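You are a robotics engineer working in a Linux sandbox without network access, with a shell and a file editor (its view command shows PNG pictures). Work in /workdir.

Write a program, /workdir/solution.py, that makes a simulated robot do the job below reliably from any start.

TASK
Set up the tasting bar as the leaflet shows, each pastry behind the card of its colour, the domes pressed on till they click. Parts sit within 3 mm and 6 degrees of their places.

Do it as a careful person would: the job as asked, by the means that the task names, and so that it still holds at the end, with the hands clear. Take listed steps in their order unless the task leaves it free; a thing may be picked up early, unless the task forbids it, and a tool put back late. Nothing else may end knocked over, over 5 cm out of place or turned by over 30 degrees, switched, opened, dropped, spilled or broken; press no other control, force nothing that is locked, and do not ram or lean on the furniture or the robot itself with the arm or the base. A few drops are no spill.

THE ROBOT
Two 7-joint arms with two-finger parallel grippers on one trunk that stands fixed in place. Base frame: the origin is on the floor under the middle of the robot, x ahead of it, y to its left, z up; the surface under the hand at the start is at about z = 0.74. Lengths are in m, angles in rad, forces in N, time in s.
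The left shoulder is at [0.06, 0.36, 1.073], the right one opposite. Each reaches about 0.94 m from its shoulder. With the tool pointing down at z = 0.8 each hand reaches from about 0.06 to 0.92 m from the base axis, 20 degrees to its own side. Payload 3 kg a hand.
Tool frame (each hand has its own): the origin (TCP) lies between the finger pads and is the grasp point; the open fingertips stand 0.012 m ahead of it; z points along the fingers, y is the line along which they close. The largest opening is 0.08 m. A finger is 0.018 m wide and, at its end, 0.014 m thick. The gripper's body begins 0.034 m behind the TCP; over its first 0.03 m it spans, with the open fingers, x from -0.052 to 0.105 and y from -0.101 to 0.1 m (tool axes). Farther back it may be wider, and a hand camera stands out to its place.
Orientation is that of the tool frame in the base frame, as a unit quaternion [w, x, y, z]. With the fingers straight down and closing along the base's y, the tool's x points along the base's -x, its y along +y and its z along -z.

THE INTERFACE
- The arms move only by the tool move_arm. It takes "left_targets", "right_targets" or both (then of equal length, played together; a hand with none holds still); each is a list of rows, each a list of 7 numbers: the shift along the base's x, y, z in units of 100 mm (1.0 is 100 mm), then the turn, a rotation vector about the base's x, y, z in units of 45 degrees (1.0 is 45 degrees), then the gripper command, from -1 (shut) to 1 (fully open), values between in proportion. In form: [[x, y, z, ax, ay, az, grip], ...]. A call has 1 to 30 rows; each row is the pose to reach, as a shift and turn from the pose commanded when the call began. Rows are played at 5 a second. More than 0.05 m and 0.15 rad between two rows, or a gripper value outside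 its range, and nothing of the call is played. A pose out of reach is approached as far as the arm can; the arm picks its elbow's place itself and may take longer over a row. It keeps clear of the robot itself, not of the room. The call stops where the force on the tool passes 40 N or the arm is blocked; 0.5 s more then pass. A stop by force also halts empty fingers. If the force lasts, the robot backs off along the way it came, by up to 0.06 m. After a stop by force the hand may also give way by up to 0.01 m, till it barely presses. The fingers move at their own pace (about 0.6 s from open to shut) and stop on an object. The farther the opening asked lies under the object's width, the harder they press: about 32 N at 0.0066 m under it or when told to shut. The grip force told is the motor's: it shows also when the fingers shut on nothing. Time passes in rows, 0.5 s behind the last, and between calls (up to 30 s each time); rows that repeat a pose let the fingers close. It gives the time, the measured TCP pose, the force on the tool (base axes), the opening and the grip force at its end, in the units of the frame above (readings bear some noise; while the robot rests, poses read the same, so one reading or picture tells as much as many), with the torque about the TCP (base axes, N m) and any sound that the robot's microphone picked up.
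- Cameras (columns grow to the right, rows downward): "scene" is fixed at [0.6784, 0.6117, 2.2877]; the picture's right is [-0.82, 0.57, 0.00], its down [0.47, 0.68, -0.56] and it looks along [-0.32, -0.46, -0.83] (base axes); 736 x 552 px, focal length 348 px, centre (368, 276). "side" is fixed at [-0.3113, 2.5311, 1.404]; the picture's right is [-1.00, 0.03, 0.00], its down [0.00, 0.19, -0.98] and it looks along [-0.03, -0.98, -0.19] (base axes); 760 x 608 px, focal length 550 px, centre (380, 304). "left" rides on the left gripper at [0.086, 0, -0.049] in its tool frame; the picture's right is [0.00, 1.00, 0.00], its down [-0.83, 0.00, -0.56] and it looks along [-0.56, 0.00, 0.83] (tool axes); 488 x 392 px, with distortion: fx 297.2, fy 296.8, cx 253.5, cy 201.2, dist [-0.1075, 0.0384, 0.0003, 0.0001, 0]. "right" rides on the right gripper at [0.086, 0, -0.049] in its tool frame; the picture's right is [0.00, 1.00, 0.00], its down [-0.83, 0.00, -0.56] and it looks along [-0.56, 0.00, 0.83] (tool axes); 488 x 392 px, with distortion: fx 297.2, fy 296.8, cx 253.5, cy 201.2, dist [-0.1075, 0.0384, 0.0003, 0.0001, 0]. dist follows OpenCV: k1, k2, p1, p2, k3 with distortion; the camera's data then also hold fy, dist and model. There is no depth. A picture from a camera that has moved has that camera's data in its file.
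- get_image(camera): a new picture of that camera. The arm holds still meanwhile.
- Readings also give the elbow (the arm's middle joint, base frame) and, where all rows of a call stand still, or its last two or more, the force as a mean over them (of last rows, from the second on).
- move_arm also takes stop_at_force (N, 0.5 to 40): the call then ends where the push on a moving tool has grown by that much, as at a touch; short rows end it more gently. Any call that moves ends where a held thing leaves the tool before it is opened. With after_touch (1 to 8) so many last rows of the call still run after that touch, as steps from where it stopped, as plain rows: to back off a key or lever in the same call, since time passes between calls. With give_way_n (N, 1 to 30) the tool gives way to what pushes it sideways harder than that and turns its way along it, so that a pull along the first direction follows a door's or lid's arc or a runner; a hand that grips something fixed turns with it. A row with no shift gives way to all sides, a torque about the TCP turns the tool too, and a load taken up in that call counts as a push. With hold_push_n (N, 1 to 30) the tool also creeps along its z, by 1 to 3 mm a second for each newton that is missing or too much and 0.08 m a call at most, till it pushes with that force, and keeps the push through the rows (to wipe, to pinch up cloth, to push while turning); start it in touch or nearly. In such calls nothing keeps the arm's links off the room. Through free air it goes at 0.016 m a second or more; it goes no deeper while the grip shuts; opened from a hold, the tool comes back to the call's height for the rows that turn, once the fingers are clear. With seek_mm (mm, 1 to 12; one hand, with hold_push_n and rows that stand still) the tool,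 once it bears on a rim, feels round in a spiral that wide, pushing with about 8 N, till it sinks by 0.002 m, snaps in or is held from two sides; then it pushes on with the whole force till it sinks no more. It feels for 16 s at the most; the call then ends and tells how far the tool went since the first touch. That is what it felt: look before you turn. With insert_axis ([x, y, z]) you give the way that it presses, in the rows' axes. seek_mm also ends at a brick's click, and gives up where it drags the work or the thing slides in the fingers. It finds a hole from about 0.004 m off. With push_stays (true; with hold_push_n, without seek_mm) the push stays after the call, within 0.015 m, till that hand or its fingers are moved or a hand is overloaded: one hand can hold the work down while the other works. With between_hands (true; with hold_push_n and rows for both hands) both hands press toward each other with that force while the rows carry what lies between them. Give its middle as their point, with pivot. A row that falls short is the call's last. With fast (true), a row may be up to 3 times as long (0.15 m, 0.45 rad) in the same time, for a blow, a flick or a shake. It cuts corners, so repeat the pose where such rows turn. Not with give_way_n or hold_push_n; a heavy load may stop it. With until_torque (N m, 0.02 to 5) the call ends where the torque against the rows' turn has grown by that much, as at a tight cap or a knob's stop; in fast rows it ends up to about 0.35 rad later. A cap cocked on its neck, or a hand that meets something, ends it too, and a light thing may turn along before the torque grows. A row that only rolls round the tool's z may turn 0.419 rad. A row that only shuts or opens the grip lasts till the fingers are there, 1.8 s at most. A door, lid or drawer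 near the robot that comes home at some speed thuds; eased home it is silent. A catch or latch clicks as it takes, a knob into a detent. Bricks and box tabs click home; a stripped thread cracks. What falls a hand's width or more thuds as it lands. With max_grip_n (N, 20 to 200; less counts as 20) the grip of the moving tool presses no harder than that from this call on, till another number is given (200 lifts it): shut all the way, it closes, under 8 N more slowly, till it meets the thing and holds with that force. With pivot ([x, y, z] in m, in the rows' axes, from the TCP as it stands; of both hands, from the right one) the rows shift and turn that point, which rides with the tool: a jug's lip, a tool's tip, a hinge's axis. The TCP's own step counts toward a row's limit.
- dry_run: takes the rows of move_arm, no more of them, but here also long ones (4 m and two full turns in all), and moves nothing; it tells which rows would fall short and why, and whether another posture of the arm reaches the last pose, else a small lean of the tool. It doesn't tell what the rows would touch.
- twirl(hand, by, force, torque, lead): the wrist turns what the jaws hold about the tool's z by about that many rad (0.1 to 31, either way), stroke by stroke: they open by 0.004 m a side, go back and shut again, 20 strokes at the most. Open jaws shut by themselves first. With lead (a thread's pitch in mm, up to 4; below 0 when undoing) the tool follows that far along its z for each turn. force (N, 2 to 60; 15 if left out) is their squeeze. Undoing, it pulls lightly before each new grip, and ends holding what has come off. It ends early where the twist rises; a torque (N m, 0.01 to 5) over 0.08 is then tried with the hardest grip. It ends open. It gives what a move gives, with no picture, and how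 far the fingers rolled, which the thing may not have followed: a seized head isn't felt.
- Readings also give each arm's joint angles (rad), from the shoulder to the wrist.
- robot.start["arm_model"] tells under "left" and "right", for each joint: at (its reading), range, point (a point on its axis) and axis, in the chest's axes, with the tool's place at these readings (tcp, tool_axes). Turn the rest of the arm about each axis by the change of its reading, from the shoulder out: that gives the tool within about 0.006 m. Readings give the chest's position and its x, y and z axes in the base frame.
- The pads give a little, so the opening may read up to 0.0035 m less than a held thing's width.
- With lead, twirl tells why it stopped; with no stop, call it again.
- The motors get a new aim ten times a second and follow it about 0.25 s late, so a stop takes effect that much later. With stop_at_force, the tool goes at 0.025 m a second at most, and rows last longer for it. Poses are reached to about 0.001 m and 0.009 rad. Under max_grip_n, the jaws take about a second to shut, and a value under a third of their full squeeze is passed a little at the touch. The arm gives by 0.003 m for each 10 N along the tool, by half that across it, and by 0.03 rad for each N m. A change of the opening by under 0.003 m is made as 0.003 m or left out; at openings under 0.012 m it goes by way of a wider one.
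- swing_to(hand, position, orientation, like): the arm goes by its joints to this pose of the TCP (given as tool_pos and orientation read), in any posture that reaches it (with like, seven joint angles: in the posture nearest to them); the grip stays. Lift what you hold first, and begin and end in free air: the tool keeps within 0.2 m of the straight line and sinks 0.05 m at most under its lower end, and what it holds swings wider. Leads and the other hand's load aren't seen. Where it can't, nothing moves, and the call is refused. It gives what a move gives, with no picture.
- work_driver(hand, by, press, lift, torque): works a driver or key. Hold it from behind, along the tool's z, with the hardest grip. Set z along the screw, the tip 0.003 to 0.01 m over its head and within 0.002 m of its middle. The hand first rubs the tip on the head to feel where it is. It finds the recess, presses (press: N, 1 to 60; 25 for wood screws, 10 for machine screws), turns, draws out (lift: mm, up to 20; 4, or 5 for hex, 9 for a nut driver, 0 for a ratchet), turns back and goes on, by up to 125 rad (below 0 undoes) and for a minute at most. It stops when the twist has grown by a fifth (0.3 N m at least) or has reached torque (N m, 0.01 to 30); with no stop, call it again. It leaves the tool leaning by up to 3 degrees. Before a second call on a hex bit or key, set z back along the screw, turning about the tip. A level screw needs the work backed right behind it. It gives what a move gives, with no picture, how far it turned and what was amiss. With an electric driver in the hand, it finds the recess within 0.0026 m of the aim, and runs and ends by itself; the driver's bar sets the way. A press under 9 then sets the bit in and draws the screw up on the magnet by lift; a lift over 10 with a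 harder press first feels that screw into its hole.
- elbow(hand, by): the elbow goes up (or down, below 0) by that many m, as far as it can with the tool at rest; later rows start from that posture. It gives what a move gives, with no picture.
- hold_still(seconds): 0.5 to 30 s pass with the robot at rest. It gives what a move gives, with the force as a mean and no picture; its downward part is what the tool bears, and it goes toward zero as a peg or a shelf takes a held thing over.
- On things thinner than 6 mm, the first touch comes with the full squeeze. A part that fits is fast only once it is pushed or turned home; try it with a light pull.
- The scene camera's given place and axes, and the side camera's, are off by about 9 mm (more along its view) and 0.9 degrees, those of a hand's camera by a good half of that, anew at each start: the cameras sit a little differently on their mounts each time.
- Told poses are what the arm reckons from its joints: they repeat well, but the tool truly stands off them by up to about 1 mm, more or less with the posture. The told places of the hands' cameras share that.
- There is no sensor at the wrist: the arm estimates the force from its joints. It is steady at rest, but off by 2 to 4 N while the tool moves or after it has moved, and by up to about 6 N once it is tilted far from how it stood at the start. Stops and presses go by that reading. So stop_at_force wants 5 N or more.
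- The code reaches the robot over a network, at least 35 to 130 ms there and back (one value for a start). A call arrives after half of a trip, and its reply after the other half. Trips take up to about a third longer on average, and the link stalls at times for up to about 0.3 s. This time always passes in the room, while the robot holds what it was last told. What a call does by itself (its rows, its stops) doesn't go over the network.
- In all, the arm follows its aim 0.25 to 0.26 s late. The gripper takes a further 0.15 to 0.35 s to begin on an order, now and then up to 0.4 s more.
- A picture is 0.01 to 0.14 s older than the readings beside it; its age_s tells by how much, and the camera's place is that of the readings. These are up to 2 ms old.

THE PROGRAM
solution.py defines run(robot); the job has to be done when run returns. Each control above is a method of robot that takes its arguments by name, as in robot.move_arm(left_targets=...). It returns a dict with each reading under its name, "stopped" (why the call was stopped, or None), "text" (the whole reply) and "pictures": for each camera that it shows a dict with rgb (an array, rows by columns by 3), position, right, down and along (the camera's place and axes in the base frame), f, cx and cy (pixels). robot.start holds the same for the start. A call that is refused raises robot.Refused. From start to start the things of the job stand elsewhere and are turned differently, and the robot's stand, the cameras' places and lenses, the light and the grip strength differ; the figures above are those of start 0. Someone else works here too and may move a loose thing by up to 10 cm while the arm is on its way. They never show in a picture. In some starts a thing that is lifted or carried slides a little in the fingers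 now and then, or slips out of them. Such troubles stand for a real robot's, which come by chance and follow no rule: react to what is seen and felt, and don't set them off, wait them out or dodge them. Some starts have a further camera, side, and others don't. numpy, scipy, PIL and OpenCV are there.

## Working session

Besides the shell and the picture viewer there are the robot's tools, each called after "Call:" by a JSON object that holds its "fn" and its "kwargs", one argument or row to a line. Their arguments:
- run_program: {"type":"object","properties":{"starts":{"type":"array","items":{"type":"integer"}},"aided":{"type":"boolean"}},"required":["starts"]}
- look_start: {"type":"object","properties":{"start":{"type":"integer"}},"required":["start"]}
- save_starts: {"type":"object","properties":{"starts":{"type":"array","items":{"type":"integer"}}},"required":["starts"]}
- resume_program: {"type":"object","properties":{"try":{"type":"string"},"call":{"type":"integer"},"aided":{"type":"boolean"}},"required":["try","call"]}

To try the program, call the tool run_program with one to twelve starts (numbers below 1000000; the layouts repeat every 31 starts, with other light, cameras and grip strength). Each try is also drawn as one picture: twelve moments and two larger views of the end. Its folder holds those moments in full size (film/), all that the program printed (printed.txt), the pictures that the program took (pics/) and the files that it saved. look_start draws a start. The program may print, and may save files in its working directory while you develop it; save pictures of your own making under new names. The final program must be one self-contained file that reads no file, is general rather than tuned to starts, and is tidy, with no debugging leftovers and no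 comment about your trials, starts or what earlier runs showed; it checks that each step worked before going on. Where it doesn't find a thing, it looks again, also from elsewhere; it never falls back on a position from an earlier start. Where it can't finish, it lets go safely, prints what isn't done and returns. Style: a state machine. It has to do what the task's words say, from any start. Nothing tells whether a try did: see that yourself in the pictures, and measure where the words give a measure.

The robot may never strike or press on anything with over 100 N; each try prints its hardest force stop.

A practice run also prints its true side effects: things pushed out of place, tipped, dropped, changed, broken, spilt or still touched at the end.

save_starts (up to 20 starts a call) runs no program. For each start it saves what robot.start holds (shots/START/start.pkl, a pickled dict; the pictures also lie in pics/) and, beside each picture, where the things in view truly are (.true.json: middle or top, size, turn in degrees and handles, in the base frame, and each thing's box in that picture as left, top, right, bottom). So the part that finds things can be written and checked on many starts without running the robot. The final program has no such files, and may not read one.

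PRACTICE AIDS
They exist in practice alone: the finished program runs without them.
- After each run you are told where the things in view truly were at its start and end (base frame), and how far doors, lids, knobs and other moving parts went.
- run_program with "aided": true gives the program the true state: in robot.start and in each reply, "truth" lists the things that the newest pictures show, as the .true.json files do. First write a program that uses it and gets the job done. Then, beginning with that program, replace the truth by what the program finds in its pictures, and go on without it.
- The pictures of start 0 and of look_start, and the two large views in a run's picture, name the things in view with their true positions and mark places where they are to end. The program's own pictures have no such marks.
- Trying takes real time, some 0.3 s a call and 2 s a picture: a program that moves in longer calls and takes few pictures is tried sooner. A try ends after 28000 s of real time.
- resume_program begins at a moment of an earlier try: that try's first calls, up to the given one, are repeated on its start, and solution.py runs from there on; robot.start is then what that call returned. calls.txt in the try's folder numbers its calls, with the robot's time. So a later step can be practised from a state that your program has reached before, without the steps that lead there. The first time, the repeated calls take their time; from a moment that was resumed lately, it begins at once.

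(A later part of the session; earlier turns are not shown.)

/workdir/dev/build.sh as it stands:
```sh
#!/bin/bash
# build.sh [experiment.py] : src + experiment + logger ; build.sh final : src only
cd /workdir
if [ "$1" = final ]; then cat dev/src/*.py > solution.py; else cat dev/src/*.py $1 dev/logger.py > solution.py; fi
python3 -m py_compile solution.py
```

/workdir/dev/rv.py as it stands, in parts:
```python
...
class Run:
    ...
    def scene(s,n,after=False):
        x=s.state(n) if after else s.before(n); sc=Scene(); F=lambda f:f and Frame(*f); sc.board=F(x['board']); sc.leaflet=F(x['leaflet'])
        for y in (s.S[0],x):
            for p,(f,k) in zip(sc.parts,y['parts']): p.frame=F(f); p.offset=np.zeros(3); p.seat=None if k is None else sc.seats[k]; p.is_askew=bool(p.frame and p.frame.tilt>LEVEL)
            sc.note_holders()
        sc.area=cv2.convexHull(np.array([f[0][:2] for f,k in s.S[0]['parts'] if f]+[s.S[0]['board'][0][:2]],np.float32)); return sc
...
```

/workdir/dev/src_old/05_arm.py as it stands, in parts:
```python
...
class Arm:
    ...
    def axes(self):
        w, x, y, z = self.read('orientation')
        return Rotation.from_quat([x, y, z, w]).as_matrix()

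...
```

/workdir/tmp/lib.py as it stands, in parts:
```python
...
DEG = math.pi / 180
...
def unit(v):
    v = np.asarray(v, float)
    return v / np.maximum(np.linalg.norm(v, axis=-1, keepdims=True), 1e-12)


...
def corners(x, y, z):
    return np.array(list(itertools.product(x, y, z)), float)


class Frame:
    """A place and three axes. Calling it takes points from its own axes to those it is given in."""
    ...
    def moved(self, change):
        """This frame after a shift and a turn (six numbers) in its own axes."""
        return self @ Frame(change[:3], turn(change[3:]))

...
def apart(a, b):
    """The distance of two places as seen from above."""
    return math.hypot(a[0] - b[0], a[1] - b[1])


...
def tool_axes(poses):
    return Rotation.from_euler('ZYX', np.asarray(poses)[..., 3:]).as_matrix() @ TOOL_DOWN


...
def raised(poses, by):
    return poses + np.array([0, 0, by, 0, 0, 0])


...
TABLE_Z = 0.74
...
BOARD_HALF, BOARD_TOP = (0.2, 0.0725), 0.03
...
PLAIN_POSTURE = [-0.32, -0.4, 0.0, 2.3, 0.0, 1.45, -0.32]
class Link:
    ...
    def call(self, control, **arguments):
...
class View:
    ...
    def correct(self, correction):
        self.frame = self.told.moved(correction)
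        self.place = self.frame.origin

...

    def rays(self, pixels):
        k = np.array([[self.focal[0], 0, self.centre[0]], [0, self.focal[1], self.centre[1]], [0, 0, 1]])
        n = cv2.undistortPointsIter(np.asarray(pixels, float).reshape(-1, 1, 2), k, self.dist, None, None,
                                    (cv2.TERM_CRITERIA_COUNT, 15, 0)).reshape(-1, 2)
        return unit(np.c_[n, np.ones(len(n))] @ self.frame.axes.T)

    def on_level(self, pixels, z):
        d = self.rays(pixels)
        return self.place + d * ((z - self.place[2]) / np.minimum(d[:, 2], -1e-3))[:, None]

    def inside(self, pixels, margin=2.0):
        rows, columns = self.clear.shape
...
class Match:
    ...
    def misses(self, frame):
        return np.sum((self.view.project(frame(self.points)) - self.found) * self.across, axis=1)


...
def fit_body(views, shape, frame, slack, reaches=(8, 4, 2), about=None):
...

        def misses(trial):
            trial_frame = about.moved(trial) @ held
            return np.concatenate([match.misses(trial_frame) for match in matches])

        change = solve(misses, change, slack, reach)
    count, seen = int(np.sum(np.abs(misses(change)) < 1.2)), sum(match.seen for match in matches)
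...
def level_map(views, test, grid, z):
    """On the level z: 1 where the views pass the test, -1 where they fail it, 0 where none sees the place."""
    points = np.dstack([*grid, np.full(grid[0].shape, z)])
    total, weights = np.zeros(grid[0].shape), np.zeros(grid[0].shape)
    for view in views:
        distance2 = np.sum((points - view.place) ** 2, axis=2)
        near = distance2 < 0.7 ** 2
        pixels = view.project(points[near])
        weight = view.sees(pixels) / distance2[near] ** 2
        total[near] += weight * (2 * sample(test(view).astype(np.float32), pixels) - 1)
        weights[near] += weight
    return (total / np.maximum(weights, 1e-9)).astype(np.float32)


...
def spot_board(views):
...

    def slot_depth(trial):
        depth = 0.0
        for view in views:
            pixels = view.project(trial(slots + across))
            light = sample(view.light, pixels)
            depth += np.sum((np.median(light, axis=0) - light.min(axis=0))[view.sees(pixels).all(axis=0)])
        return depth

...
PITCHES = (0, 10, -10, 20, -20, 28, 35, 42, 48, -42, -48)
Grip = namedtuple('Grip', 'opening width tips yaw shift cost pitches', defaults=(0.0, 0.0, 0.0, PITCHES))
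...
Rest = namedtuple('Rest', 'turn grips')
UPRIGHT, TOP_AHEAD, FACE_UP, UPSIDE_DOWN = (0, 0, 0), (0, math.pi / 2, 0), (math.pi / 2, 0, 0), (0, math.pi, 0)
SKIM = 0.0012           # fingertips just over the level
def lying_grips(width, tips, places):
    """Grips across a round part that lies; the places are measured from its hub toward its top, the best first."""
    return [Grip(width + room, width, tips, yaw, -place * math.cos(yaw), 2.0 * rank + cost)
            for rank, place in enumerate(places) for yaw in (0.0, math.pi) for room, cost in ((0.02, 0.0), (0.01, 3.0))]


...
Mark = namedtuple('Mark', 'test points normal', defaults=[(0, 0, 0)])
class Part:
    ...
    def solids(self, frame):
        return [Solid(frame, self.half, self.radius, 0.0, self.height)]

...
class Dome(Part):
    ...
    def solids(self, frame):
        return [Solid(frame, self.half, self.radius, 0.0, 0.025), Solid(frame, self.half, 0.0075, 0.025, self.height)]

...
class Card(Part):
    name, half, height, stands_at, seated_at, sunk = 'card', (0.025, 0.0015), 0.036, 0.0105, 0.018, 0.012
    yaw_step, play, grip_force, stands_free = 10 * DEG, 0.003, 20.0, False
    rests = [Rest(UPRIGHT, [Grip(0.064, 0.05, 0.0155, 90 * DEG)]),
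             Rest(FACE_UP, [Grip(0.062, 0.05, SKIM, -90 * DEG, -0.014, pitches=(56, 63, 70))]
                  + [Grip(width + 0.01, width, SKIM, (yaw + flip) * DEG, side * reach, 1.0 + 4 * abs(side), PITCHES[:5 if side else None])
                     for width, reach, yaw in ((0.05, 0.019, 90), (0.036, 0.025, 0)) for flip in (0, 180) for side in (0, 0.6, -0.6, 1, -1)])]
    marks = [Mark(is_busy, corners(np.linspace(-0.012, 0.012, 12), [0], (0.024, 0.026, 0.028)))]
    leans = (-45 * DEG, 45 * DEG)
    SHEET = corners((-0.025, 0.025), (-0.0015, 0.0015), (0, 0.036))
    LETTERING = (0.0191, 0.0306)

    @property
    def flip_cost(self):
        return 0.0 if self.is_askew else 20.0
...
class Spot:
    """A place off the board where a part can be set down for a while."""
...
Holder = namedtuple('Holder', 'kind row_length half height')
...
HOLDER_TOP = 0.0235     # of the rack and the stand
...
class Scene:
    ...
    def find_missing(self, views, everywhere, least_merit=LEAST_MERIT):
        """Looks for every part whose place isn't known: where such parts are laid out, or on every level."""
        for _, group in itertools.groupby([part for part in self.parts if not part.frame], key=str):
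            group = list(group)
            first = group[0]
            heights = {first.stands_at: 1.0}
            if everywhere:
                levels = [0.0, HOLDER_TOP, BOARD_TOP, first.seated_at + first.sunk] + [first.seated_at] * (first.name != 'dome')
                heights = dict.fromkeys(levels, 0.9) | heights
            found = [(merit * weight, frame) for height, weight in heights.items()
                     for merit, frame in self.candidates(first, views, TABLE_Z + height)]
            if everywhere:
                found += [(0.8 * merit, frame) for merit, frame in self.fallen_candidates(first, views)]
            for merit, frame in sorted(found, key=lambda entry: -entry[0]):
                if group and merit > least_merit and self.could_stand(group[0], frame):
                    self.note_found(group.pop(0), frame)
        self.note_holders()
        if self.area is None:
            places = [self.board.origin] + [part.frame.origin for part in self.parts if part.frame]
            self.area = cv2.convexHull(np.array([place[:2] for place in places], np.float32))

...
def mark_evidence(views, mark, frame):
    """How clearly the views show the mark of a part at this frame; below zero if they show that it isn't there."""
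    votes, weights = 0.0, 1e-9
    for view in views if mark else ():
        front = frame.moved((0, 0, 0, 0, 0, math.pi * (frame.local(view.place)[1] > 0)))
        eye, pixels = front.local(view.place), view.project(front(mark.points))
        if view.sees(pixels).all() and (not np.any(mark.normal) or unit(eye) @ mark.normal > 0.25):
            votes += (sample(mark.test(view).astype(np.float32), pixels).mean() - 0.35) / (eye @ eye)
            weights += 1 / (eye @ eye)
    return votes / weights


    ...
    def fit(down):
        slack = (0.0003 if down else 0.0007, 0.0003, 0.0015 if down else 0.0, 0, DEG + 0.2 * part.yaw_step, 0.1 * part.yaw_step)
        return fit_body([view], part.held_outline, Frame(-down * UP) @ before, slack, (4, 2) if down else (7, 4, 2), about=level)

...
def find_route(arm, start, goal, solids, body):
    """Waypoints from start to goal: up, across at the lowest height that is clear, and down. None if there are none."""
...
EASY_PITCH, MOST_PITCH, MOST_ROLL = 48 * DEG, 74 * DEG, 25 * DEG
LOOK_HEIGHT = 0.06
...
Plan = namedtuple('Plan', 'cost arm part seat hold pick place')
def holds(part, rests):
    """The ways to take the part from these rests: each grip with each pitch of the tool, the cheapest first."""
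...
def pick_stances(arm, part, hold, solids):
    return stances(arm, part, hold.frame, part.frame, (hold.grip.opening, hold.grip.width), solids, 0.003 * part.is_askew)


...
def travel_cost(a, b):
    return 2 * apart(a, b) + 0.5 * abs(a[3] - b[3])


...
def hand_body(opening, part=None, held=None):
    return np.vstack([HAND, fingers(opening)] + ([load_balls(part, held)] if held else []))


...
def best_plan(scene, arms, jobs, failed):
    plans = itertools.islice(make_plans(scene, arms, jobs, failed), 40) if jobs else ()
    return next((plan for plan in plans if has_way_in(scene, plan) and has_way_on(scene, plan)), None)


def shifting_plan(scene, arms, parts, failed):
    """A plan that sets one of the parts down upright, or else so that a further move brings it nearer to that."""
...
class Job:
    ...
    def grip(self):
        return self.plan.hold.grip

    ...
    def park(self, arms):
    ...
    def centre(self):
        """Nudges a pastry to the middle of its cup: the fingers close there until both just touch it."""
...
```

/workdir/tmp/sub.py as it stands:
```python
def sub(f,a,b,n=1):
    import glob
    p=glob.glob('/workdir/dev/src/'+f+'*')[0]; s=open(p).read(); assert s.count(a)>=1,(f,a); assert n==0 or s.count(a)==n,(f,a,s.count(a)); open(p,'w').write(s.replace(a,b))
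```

```bash
cd /workdir; cat dev/src/35_reach.py dev/src/40_plan.py
```

```text
# ---------------------------------------------------------------- reach and clearance

FINGERTIP, FINGER_HALF = 0.0124, 0.009
UPPER_ARM, FOREARM, FOREARM_KINK = 0.3266, 0.3928, 12 * DEG
WRIST_BACK, WRIST_ASIDE, WRIST_RADIUS, WRIST_SWAY = 0.2104, 0.088, 0.056, 0.028


def balls(x, y, z, radius):
    """Balls (x, y, z, radius) that fill the shell of a box."""
    lines = [np.linspace(low + radius, high - radius, max(1, math.ceil((high - low - 2 * radius) / (1.7 * radius)) + 1))
             if high - low > 2 * radius else np.array([(low + high) / 2]) for low, high in (x, y, z)]
    centres = corners(*lines)
    shell = np.any((centres == centres.min(axis=0)) | (centres == centres.max(axis=0)), axis=1)
    return np.c_[centres[shell], np.full(shell.sum(), radius)]


HAND = np.vstack([
    balls((-0.024, 0.024), (-0.106, 0.106), (-0.056, -0.031), 0.0125),
    balls((-0.034, 0.034), (-0.106, 0.106), (-0.12, -0.052), 0.034),
    balls((-0.058, -0.028), (-0.019, 0.019), (-0.088, -0.039), 0.012),
    balls((0.069, 0.112), (-0.02, 0.02), (-0.088, -0.043), 0.011),
    balls((0.03, 0.09), (-0.02, 0.02), (-0.11, -0.07), 0.02),
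    balls((-0.075, 0.075), (-0.075, 0.075), (-0.15, -0.1), 0.025),
    balls((-0.048, 0.048), (-0.048, 0.048), (-0.3, -0.12), 0.048)])


def fingers(opening):
    inner = opening / 2
    finger = np.vstack([balls((-FINGER_HALF, FINGER_HALF), (inner, inner + 0.014), (-0.006, FINGERTIP), 0.0035),
                        balls((-0.01, 0.01), (inner + 0.004, inner + 0.02), (-0.02, -0.004), 0.008),
                        balls((-0.011, 0.011), (inner + 0.006, inner + 0.028), (-0.04, -0.016), 0.011)])
    return np.vstack([finger, finger * [1, -1, 1, 1]])


def load_balls(part, held):
    """Balls round a part that sits at the frame `held` in the tool."""
    x, y = np.add(part.half, part.radius)
    shell = balls((-x, x), (-y, y), (0, part.height), 0.008)
    shell = shell[np.hypot(shell[:, 0], shell[:, 1]) < max(x, y) + (0.0 if part.radius else 1.0)]
    return np.c_[held(shell[:, :3]), shell[:, 3]]


def forearm_angle(length):
    """Between the forearm and the line from the wrist to the shoulder, which is this long."""
    return np.arccos(np.clip((FOREARM ** 2 + length ** 2 - UPPER_ARM ** 2) / (2 * FOREARM * length), -1, 1)) + FOREARM_KINK


def wrists(arm, poses):
    """Where the wrist is at each pose if the elbow is up."""
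    back = -tool_axes(poses)[:, :, 2]
    wrist = on_axis = poses[:, :3] + WRIST_BACK * back
    for _ in range(2):
        line = unit(arm.shoulder - wrist)
        angle = forearm_angle(np.linalg.norm(arm.shoulder - wrist, axis=1))[:, None]
        forearm = line * np.cos(angle) + unit(UP - line * line[:, 2:]) * np.sin(angle)
        wrist = on_axis + WRIST_ASIDE * unit(forearm - back * np.sum(forearm * back, axis=1)[:, None])
    return wrist


def ease(arm, poses):
    """How far each pose stays from the arm's limits: 1 or more is easy, 0 or less can't be held."""
    line = wrists(arm, poses) - arm.shoulder
    length, azimuth = np.linalg.norm(line, axis=1), np.arctan2(line[:, 1], line[:, 0])
    forearm_slope = forearm_angle(length) - np.arcsin(line[:, 2] / length)
    along = tool_axes(poses)[:, :, 2]
    tool_slope = np.arctan2(-along[:, 2], along[:, 0] * np.cos(azimuth) + along[:, 1] * np.sin(azimuth))
    roll = arm.side * (poses[:, 3] - azimuth)
    return np.min([(0.7165 - length) / 0.02, (length - 0.25) / 0.05, (tool_slope - forearm_slope - 5 * DEG) / (15 * DEG),
                   (roll - arm.yaw_range[0] - 8 * DEG) / (15 * DEG), (arm.yaw_range[1] - 8 * DEG - roll) / (15 * DEG)], axis=0)


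def clearance(poses, body, solids, arm=None):
    """The gap, up to 25 mm, between the balls of a body at each pose and the solids or the table.

    With an arm, its wrist and the near end of its forearm count too.
    """
    centres = poses[:, None, :3] + np.einsum('nij,kj->nki', tool_axes(poses), body[:, :3])
    radii = body[:, 3]
    if arm:
        wrist = wrists(arm, poses)[:, None]
        inward = unit(arm.shoulder - wrist)
        sway = np.cross(UP, inward) * np.array([-WRIST_SWAY, WRIST_SWAY])[:, None]
        centres = np.hstack([centres, wrist + sway, wrist + inward * np.array([0.07, 0.14])[:, None]])
        radii = np.r_[radii, [WRIST_RADIUS] * 4]
    radii = np.broadcast_to(radii, centres.shape[:2])
    bottoms = centres[..., 2] - radii
    gaps = np.minimum(bottoms - TABLE_Z, 0.025)
    span = (centres - radii[..., None]).min(axis=(0, 1)), (centres + radii[..., None]).max(axis=(0, 1))
    for solid in solids:
        low, high = solid.bounds[0] - 0.025, solid.bounds[1] + 0.025
        if np.any(low > span[1]) or np.any(high < span[0]):
            continue
        near = ((bottoms < high[2]) & (centres[..., 0] + radii > low[0]) & (centres[..., 0] - radii < high[0])
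                & (centres[..., 1] + radii > low[1]) & (centres[..., 1] - radii < high[1]))
        gaps[near] = np.minimum(gaps[near], solid.distance(centres[near]) - radii[near])
    return gaps.min(axis=1)


def find_route(arm, start, goal, solids, body):
    """Waypoints from start to goal: up, across at the lowest height that is clear, and down. None if there are none."""
    def pulled_in(pose, pitch_share):
        inward = unit((arm.shoulder - pose[:3]) * [1, 1, 0])
        distance = apart(pose, arm.shoulder)
        return np.r_[pose[:3] + (distance - np.clip(distance, 0.5, 0.66)) * inward, pose[3], pose[4:] * pitch_share]

    def is_clear(waypoints, margin):
        poses = np.array(spaced(waypoints, 0.015, 0.12))
        return ease(arm, poses).min() > least_ease and clearance(poses, body, solids, arm).min() > margin

    ends = np.array([start, goal])
    least_ease = min(0.0, ease(arm, ends).min() - 0.1)
    start_gap, goal_gap = np.minimum(clearance(ends, body, solids, arm) - 0.003, 0.002)
    for lift in (0.0, 0.015, 0.03, 0.05, 0.07, 0.09, 0.12, 0.15, 0.19, 0.24, 0.3):
        a, b = (raised(end, max(0.0, ends[:, 2].min() + lift - end[2])) for end in ends)
        if not (is_clear([start, a], start_gap) and is_clear([b, goal], goal_gap)):
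            break
        for way in ([a, b], [a, raised(b, a[2] - b[2]), b], [a, pulled_in(a, 1), pulled_in(b, 1), b],
                    [a, pulled_in(a, 0), pulled_in(b, 0), b]):
            if is_clear(way, 0.014):
                return way + [goal]
    return None


# ---------------------------------------------------------------- choosing a hand and a grip

EASY_PITCH, MOST_PITCH, MOST_ROLL = 48 * DEG, 74 * DEG, 25 * DEG
LOOK_HEIGHT = 0.06

Hold = namedtuple('Hold', 'cost grip frame')        # frame: the part in the tool's axes
Stance = namedtuple('Stance', 'cost pose flipped')
Plan = namedtuple('Plan', 'cost arm part seat hold pick place')


def holds(part, rests):
    """The ways to take the part from these rests: each grip with each pitch of the tool, the cheapest first."""
    found = []
    for rest, grip, pitch in ((rest, grip, pitch * DEG) for rest in rests for grip in rest.grips for pitch in grip.pitches):
        height = grip.tips + FINGERTIP * math.cos(pitch) + FINGER_HALF * abs(math.sin(pitch))
        tool = tool_frame(pose_at(turn(grip.yaw * UP) @ (-grip.shift, 0, height), grip.yaw, pitch))
        found.append(Hold(grip.cost + abs(pitch) / (10 * DEG), grip, tool.inverse() @ part.resting(rest)))
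    return sorted(found, key=lambda hold: hold.cost)


def stances(arm, part, held, frame, openings, solids, leeway=0.0):
    """The tool poses that have the held part at this frame, in any turn that looks alike, with a cost for tight ones.

    The fingers need room at each of the openings; with some leeway they may be tried where they might touch something.
    """
    spins = np.arange(0, 360, 180 if part.yaw_step else 10) * DEG
    axes = frame.axes @ Rotation.from_rotvec(np.outer(spins, UP)).as_matrix() @ held.axes.T
    points_down = (axes[:, 2, 2] < -math.cos(MOST_PITCH)) & (np.abs(axes[:, 2, 1]) < math.sin(MOST_ROLL))
    axes, spins = axes[points_down], spins[points_down]
    if not len(spins):
        return []
    poses = np.c_[frame.origin - axes @ held.origin, Rotation.from_matrix(axes @ TOOL_DOWN).as_euler('ZYX')]
    poses = np.vstack([poses + [0, 0, 0, turns * 2 * math.pi, 0, 0] for turns in (-1, 0, 1)])
    eases = np.minimum(ease(arm, poses), ease(arm, raised(poses, LOOK_HEIGHT)))
    poses, flipped, eases = poses[eases > 0], np.tile(spins > 0, 3)[eases > 0], eases[eases > 0]
    if not len(poses):
        return []
    hand_gap = np.min([clearance(raised(poses, z), HAND, solids, arm) for z in (0.0, LOOK_HEIGHT)], axis=0)
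    hand_gap = np.minimum(hand_gap, clearance(poses, HAND, part.solids(frame)) + 0.006)
    jaws = np.vstack([fingers(opening) for opening in openings])
    finger_gap = np.min([clearance(raised(poses, z), jaws, solids) for z in (0.0, 0.015, 0.03)], axis=0)
    toward_other_arm = np.maximum(0.22 - poses[:, 0] - arm.side * poses[:, 1], 0)
    costs = (6 * np.clip(1 - hand_gap / 0.02, 0, 1) ** 2 + 6 * np.clip(1 - finger_gap / 0.008, 0, 2) ** 2 + 30 * toward_other_arm
             + 3 * np.clip(1 - eases, 0, 1) ** 2 + (np.abs(poses[:, 5]) + np.maximum(np.abs(poses[:, 4]) - EASY_PITCH, 0)) / (5 * DEG))
    usable = (hand_gap > 0.001) & (finger_gap > 0.0008 - leeway)
    return [Stance(*entry) for entry in zip(costs[usable], poses[usable], flipped[usable])]


def release_opening(grip):
    return grip.width + 0.009


def pick_stances(arm, part, hold, solids):
    return stances(arm, part, hold.frame, part.frame, (hold.grip.opening, hold.grip.width), solids, 0.003 * part.is_askew)


def place_stances(arm, part, held, grip, frame, solids):
    return stances(arm, part, held, frame, [release_opening(grip)], solids)


def travel_cost(a, b):
    return 2 * apart(a, b) + 0.5 * abs(a[3] - b[3])


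def make_plans(scene, arms, jobs, failed):
    """Yields ways to do one of the jobs, each a part and its seat; the cheapest first. The parts are alike and rest alike.

    Ways that resemble one of the failed plans cost more.
    """
    def setback(arm, part, pose):
        return 3 * sum(old.arm is arm and old.part is part and np.linalg.norm(old.pick[3:] - pose[3:]) < 25 * DEG for old in failed)

    plans = []
    solids = {part: scene.solids(but=part) for part, _ in jobs}
    first = jobs[0][0]
    for hold in holds(first, first.rests_near(first.frame)):
        plans.sort(key=lambda plan: plan.cost)
        while plans and plans[0].cost < hold.cost + 1.5:
            yield plans.pop(0)
        for arm in arms:
            now, picks, places = arm.pose, {}, {}
            for part, seat in jobs:
                if part not in picks:
                    picks[part] = [pick._replace(cost=pick.cost + setback(arm, part, pick.pose))
                                   for pick in pick_stances(arm, part, hold, solids[part])]
                if picks[part] and seat not in places:
                    places[seat] = place_stances(arm, part, hold.frame, hold.grip, seat.release_frame(scene.board), solids[part])
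                pairs = [Plan(hold.cost + seat.cost + pick.cost + place.cost + part.flip_cost * (pick.flipped != place.flipped)
                              + travel_cost(now, pick.pose) + travel_cost(pick.pose, place.pose),
                              arm, part, seat, hold, pick.pose, place.pose)
                         for pick in picks[part] for place in places[seat]]
                plans += sorted(pairs, key=lambda plan: plan.cost)[:3]
    yield from sorted(plans, key=lambda plan: plan.cost)


def hand_body(opening, part=None, held=None):
    return np.vstack([HAND, fingers(opening)] + ([load_balls(part, held)] if held else []))


def has_way_in(scene, plan):
    """Whether the hand finds a clear way to the part."""
    return bool(find_route(plan.arm, plan.arm.pose, raised(plan.pick, LOOK_HEIGHT), scene.solids(), hand_body(plan.hold.grip.opening)))


def has_way_on(scene, plan):
    """Whether the hand finds a clear way with the part to its seat."""
    return bool(find_route(plan.arm, raised(plan.pick, 0.03), raised(plan.place, LOOK_HEIGHT), scene.solids(but=plan.part),
                           hand_body(plan.hold.grip.width, plan.part, plan.hold.frame)))


def best_plan(scene, arms, jobs, failed):
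    plans = itertools.islice(make_plans(scene, arms, jobs, failed), 40) if jobs else ()
    return next((plan for plan in plans if has_way_in(scene, plan) and has_way_on(scene, plan)), None)


def shifting_plan(scene, arms, parts, failed):
    """A plan that sets one of the parts down upright, or else so that a further move brings it nearer to that."""
    def jobs_for(scene, part, rest):
        if rest.turn == UPRIGHT and not part.stands_free:
            return [(part, seat) for seat in scene.open_seats() if seat.takes(part)]
        return [(part, spot) for spot in scene.free_spots(part, rest)]

    def leads_on(part, spot, rests):
        moved = copy.copy(part)
        moved.frame = spot.frame
        after = scene.lacking([part])
        after.parts.append(moved)
        return any(best_plan(after, arms, jobs_for(after, moved, rest), []) for rest in rests)

    for part in parts:
        for step, rest in enumerate(part.rests[:max(map(part.rests.index, part.rests_near(part.frame))) + 1]):
            jobs = jobs_for(scene, part, rest)
            plan = best_plan(scene, arms, jobs, failed)
            if plan and step:
                plan = best_plan(scene, arms, [job for job in jobs if leads_on(*job, part.rests[:step])], failed)
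            if plan:
                return plan
    return None


def next_plan(scene, arms, jobs, failed):
    """A plan that brings one of the jobs on; parts that have fallen come first."""
    fallen = list(dict.fromkeys(part for part, _ in jobs if part.is_askew))
    return shifting_plan(scene, arms, fallen, failed) or best_plan(scene, arms, [job for job in jobs if job[0] not in fallen], failed)


def clearing_plan(scene, arms, jobs, movable, failed):
    """A plan that sets aside a part which is in the way of the jobs, or else brings a job's own part nearer."""
    wanted = [part for part, _ in jobs]
    near = sorted((part for part in movable if part not in wanted),
                  key=lambda part: min(apart(part.frame.origin, other.frame.origin) for other in wanted) - part.height)[:4]
    for size in (1, 2, 3):
        for group in itertools.combinations(near, size):
            plan = next_plan(scene.lacking(group), arms, jobs, failed) and shifting_plan(scene, arms, group, failed)
            if plan:
                return plan
    return shifting_plan(scene, arms, [part for part in movable if part in wanted], failed)


def dragging_plan(scene, arms, parts):
    """A plan that draws one of the parts, if it lies flat in a tight spot, into the open under the shut fingertips."""
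    plans = []
    for part in parts:
        if part.rests_near(part.frame)[0].turn != FACE_UP or part.lowest(part.frame) > TABLE_Z + 0.003:
            continue
        solids, ways = scene.solids(but=part), scene.ways_out(part)
        on_top = Rest(FACE_UP, [Grip(0.0, 0.0, 2 * part.half[1], yaw * DEG, pitches=[0]) for yaw in (0, 90, 180, 270)])
        for hold, arm in itertools.product(holds(part, [on_top]), arms):
            for stance, way in itertools.product(pick_stances(arm, part, hold, solids), ways):
                poses = stance.pose + np.c_[way, 0 * way]
                if ease(arm, poses).min() > 0 and clearance(poses, hand_body(0.0), solids, arm).min() > 0:
                    plans.append(Plan(stance.cost + len(way), arm, part, Spot(Frame(way[-1]) @ part.frame), hold, poses[0], poses[-1]))
    return next((plan for plan in sorted(plans, key=lambda plan: plan.cost)[:40] if has_way_in(scene, plan)), None)


def centring_plan(scene, arms, part):
    """A plan to close the fingers on a pastry in its cup, along the way that it is off the middle."""
    plans = [Plan(hold.cost + stance.cost + travel_cost(arm.pose, stance.pose) + 30 * (tool_axes(stance.pose)[:, 0] @ unit(part.offset)) ** 2,
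                  arm, part, part.seat, hold, stance.pose, stance.pose)
             for hold in holds(part, [part.CENTRING]) for arm in arms for stance in pick_stances(arm, part, hold, scene.solids(but=part))]
    return next((plan for plan in sorted(plans, key=lambda plan: plan.cost)[:40] if has_way_in(scene, plan)), None)
```

```bash
cd /workdir; cp -r dev/src dev/src_v11; cat tmp/sub.py; awk '{ if (length($0)>132) print FILENAME": "FNR": "length($0)": "$0 }' dev/src/*.py; cat dev/smoke.py
```

```text
def sub(f,a,b,n=1):
    import glob
    p=glob.glob('/workdir/dev/src/'+f+'*')[0]; s=open(p).read(); assert s.count(a)>=1,(f,a); assert n==0 or s.count(a)==n,(f,a,s.count(a)); open(p,'w').write(s.replace(a,b))
dev/src/05_arm.py: 75: 133:             self.link.call('swing_to', hand=self.name, position=self.park[:3].tolist(), orientation=[w, x, y, z], like=PLAIN_POSTURE)
dev/src/25_looks.py: 250: 142:              Rest((0, 133 * DEG, 0), [Grip(0.076, 0.056, 0.021, math.pi, -0.0175, pitches=(-35, -38))] + lying_grips(0.056, 0.021, [-0.022]))]
dev/src/25_looks.py: 290: 138:                   + [Grip(width + 0.01, width, SKIM, (yaw + flip) * DEG, side * reach, 1.0 + 4 * abs(side), PITCHES[:5 if side else None])
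dev/src/25_looks.py: 291: 142:                      for width, reach, yaw in ((0.05, 0.019, 90), (0.036, 0.025, 0)) for flip in (0, 180) for side in (0, 0.6, -0.6, 1, -1)])]
dev/src/25_looks.py: 350: 133:     rests = [Rest(UPRIGHT, [Grip(0.04, 0.015, 0.093)]), Rest(TOP_AHEAD, lying_grips(0.015, SKIM, (0.035, 0.046, 0.02, 0.0, -0.025)))]
dev/src/25_looks.py: 385: 134:     marks = [Mark(is_darker, corners((0.0115, 0.0125), [-0.009], np.linspace(0.016, 0.03, 8)), (0, -1, 0))]    # between its two words
dev/src/30_scene.py: 6: 140: HOLDERS = (Holder(Pastry, 0.18, (0.135, 0.036), 0.009), Holder(Card, 0.24, (0.165, 0.016), 0.023), Holder(Rod, 0.07, (0.057, 0.018), 0.025))
dev/src/30_scene.py: 242: 139:         for rest, level in itertools.product([rest for rest in part.rests if rest.grips], TABLE_Z + np.array([0, 0.02, BOARD_TOP, 0.052])):
dev/src/30_scene.py: 275: 140:         found = [(merit / (1 + apart(at.origin, frame.origin) / 0.05), at) for merit, at in found + [(is_there * fit.share ** 2, fit.frame)]
dev/src/40_plan.py: 46: 135:              + 3 * np.clip(1 - eases, 0, 1) ** 2 + (np.abs(poses[:, 5]) + np.maximum(np.abs(poses[:, 4]) - EASY_PITCH, 0)) / (5 * DEG))
dev/src/40_plan.py: 104: 135:     return bool(find_route(plan.arm, plan.arm.pose, raised(plan.pick, LOOK_HEIGHT), scene.solids(), hand_body(plan.hold.grip.opening)))
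dev/src/40_plan.py: 146: 134:     return shifting_plan(scene, arms, fallen, failed) or best_plan(scene, arms, [job for job in jobs if job[0] not in fallen], failed)
dev/src/40_plan.py: 174: 135:                     plans.append(Plan(stance.cost + len(way), arm, part, Spot(Frame(way[-1]) @ part.frame), hold, poses[0], poses[-1]))
dev/src/40_plan.py: 180: 142:     plans = [Plan(hold.cost + stance.cost + travel_cost(arm.pose, stance.pose) + 30 * (tool_axes(stance.pose)[:, 0] @ unit(part.offset)) ** 2,
dev/src/40_plan.py: 182: 138:              for hold in holds(part, [part.CENTRING]) for arm in arms for stance in pick_stances(arm, part, hold, scene.solids(but=part))]
"smoke.py RUN [calls]: replays a logged run's replies to solution.py while the calls match; catches crashes before a batch"
import sys,runpy,os; sys.path.insert(0,'/workdir/dev')
from runs import *
run=sys.argv[1]; most=int(sys.argv[2]) if sys.argv[2:] else 10**6; L=list(log(run,False))
fs=iter(sorted([f for f in glob.glob(f'/workdir/runs/{run}/pix/*.png') if not os.path.basename(f).startswith('000')],key=lambda f:int(os.path.basename(f).split('_')[0])))
class End(BaseException): pass
class Rb:
    start=L[0][3]; i=0
    class Refused(Exception): pass
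    def __getattr__(s,name):
        def f(**kw):
            Rb.i+=1
            if Rb.i>=min(most,len(L)): raise End('end')
            n,nm,k,r=L[Rb.i]
            if nm!=name or k.get('camera')!=kw.get('camera'): raise End(f'call {n}: {name} instead of {nm}')
            if nm=='get_image': r['pictures'][k['camera']]['rgb']=cv2.imread(next(fs))[:,:,::-1].copy()
            return r
        return f
os.makedirs('/workdir/tmp/smoke',exist_ok=True); os.chdir('/workdir/tmp/smoke')
try: runpy.run_path('/workdir/solution.py')['run'](Rb()); print('returned after',Rb.i)
except End as e: print(e,Rb.i)
print(' '.join(sorted({l.split()[2] for l in open('trace.txt')})))
```

```bash
cd /workdir; cat > tmp/e.py <<'E'
from sub import sub
sub('10','''    def rays(self, pixels):
        k = np.array([[self.focal[0], 0, self.centre[0]], [0, self.focal[1], self.centre[1]], [0, 0, 1]])
        n = cv2.undistortPointsIter(np.asarray(pixels, float).reshape(-1, 1, 2), k, self.dist, None, None,
                                    (cv2.TERM_CRITERIA_COUNT, 15, 0)).reshape(-1, 2)
        return unit(np.c_[n, np.ones(len(n))] @ self.frame.axes.T)

    def on_level(self, pixels, z):
        d = self.rays(pixels)
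        return self.place + d * ((z - self.place[2]) / np.minimum(d[:, 2], -1e-3))[:, None]

''','')
sub('05',"""            self.link.call('swing_to', hand=self.name, position=self.park[:3].tolist(), orientation=[w, x, y, z], like=PLAIN_POSTURE)
""","""            self.link.call('swing_to', hand=self.name, position=self.park[:3].tolist(), orientation=[w, x, y, z],
                           like=PLAIN_POSTURE)
""")
sub('15','''        def misses(trial):
            trial_frame = about.moved(trial) @ held
            return np.concatenate([match.misses(trial_frame) for match in matches])''','''        def misses(guess):
            guessed = about.moved(guess) @ held
            return np.concatenate([match.misses(guessed) for match in matches])''')
sub('20','def slot_depth(trial)','def slot_depth(guess)')
sub('20','trial(slots + across)','guess(slots + across)')
sub('20','''        def misses(trial):
            for view in views:
                view.correct(trial[:6])
            trial_board = coarse.moved(trial[6:])
            return np.concatenate([match.misses(trial_board) for''','''        def misses(guess):
            for view in views:
                view.correct(guess[:6])
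            guessed = coarse.moved(guess[6:])
            return np.concatenate([match.misses(guessed) for''')
sub('25','''             Rest((0, 133 * DEG, 0), [Grip(0.076, 0.056, 0.021, math.pi, -0.0175, pitches=(-35, -38))] + lying_grips(0.056, 0.021, [-0.022]))]''',
'''             Rest((0, 133 * DEG, 0), [Grip(0.076, 0.056, 0.021, math.pi, -0.0175, pitches=(-35, -38))]
                  + lying_grips(0.056, 0.021, [-0.022]))]''')
sub('25','''    rests = [Rest(UPRIGHT, [Grip(0.064, 0.05, 0.0155, 90 * DEG)]),
             Rest(FACE_UP, [Grip(0.062, 0.05, SKIM, -90 * DEG, -0.014, pitches=(56, 63, 70))]
                  + [Grip(width + 0.01, width, SKIM, (yaw + flip) * DEG, side * reach, 1.0 + 4 * abs(side), PITCHES[:5 if side else None])
                     for width, reach, yaw in ((0.05, 0.019, 90), (0.036, 0.025, 0)) for flip in (0, 180) for side in (0, 0.6, -0.6, 1, -1)])]''',
'''    FLAT_GRIPS = [Grip(width + 0.01, width, SKIM, (yaw + flip) * DEG, side * reach, 1.0 + 4 * abs(side),
                       PITCHES[:5] if side else PITCHES)
                  for width, reach, yaw in ((0.05, 0.019, 90), (0.036, 0.025, 0))
                  for flip in (0, 180) for side in (0, 0.6, -0.6, 1, -1)]
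    rests = [Rest(UPRIGHT, [Grip(0.064, 0.05, 0.0155, 90 * DEG)]),
             Rest(FACE_UP, [Grip(0.062, 0.05, SKIM, -90 * DEG, -0.014, pitches=(56, 63, 70))] + FLAT_GRIPS)]''')
sub('25','''    rests = [Rest(UPRIGHT, [Grip(0.04, 0.015, 0.093)]), Rest(TOP_AHEAD,''','''    rests = [Rest(UPRIGHT, [Grip(0.04, 0.015, 0.093)]),
             Rest(TOP_AHEAD,''')
sub('25','''    marks = [Mark(is_darker, corners((0.0115, 0.0125), [-0.009], np.linspace(0.016, 0.03, 8)), (0, -1, 0))]    # between its two words
''','''    WORD_GAP = corners((0.0115, 0.0125), [-0.009], np.linspace(0.016, 0.03, 8))
    marks = [Mark(is_darker, WORD_GAP, (0, -1, 0))]
''')
sub('30','''HOLDERS = (Holder(Pastry, 0.18, (0.135, 0.036), 0.009), Holder(Card, 0.24, (0.165, 0.016), 0.023), Holder(Rod, 0.07, (0.057, 0.018), 0.025))''',
'''HOLDERS = (Holder(Pastry, 0.18, (0.135, 0.036), 0.009),
           Holder(Card, 0.24, (0.165, 0.016), 0.023),
           Holder(Rod, 0.07, (0.057, 0.018), 0.025))''')
sub('30','''        for rest, level in itertools.product([rest for rest in part.rests if rest.grips], TABLE_Z + np.array([0, 0.02, BOARD_TOP, 0.052])):''',
'''        levels = TABLE_Z + np.array([0, 0.02, BOARD_TOP, 0.052])
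        for rest, level in itertools.product([rest for rest in part.rests if rest.grips], levels):''')
sub('30','''        found = [(merit / (1 + apart(at.origin, frame.origin) / 0.05), at) for merit, at in found + [(is_there * fit.share ** 2, fit.frame)]
''','''        found.append((is_there * fit.share ** 2, fit.frame))
        found = [(merit / (1 + apart(at.origin, frame.origin) / 0.05), at) for merit, at in found
''')
sub('30','for view in views if mark else ():','for view in views:')
sub('30',"""                levels = [0.0, HOLDER_TOP, BOARD_TOP, first.seated_at + first.sunk] + [first.seated_at] * (first.name != 'dome')
""","""                levels = [0.0, HOLDER_TOP, BOARD_TOP, first.seated_at + first.sunk]
                levels += [] if isinstance(first, Dome) else [first.seated_at]
""")
sub('40','''    costs = (6 * np.clip(1 - hand_gap / 0.02, 0, 1) ** 2 + 6 * np.clip(1 - finger_gap / 0.008, 0, 2) ** 2 + 30 * toward_other_arm
             + 3 * np.clip(1 - eases, 0, 1) ** 2 + (np.abs(poses[:, 5]) + np.maximum(np.abs(poses[:, 4]) - EASY_PITCH, 0)) / (5 * DEG))''',
'''    lean = np.abs(poses[:, 5]) + np.maximum(np.abs(poses[:, 4]) - EASY_PITCH, 0)
    costs = (6 * np.clip(1 - hand_gap / 0.02, 0, 1) ** 2 + 6 * np.clip(1 - finger_gap / 0.008, 0, 2) ** 2 + 30 * toward_other_arm
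             + 3 * np.clip(1 - eases, 0, 1) ** 2 + lean / (5 * DEG))''')
sub('40','''    return bool(find_route(plan.arm, plan.arm.pose, raised(plan.pick, LOOK_HEIGHT), scene.solids(), hand_body(plan.hold.grip.opening)))''',
'''    return bool(find_route(plan.arm, plan.arm.pose, raised(plan.pick, LOOK_HEIGHT), scene.solids(),
                           hand_body(plan.hold.grip.opening)))''')
sub('40','''    return shifting_plan(scene, arms, fallen, failed) or best_plan(scene, arms, [job for job in jobs if job[0] not in fallen], failed)''',
'''    plain_jobs = [job for job in jobs if job[0] not in fallen]
    return shifting_plan(scene, arms, fallen, failed) or best_plan(scene, arms, plain_jobs, failed)''')
sub('40','''                    plans.append(Plan(stance.cost + len(way), arm, part, Spot(Frame(way[-1]) @ part.frame), hold, poses[0], poses[-1]))''',
'''                    end = Spot(Frame(way[-1]) @ part.frame)
                    plans.append(Plan(stance.cost + len(way), arm, part, end, hold, poses[0], poses[-1]))''')
sub('40','''    plans = [Plan(hold.cost + stance.cost + travel_cost(arm.pose, stance.pose) + 30 * (tool_axes(stance.pose)[:, 0] @ unit(part.offset)) ** 2,
                  arm, part, part.seat, hold, stance.pose, stance.pose)
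             for hold in holds(part, [part.CENTRING]) for arm in arms for stance in pick_stances(arm, part, hold, scene.solids(but=part))]
''','''    plans = []
    for hold, arm in itertools.product(holds(part, [part.CENTRING]), arms):
        for stance in pick_stances(arm, part, hold, scene.solids(but=part)):
            across = tool_axes(stance.pose)[:, 0] @ unit(part.offset)
            cost = hold.cost + stance.cost + travel_cost(arm.pose, stance.pose) + 30 * across ** 2
            plans.append(Plan(cost, arm, part, part.seat, hold, stance.pose, stance.pose))
''')
E
(cd tmp; python3 e.py) && dev/build.sh dev/none.py && (timeout 550 python3 dev/smoke.py 056_start329 | tail -5)
```

```text
dome: has not clicked
yellow card: slipped out
returned after 869
aim approach carry centre check choose finish grasp insert press release settle survey
```

```bash
cd /workdir; dev/build.sh final; cp solution.py dev/final_057.py; wc solution.py; tail -5 solution.py
```

```text
  2372  14214 117395 solution.py
        return State.DONE


def run(robot):
    Job(robot).run()
```

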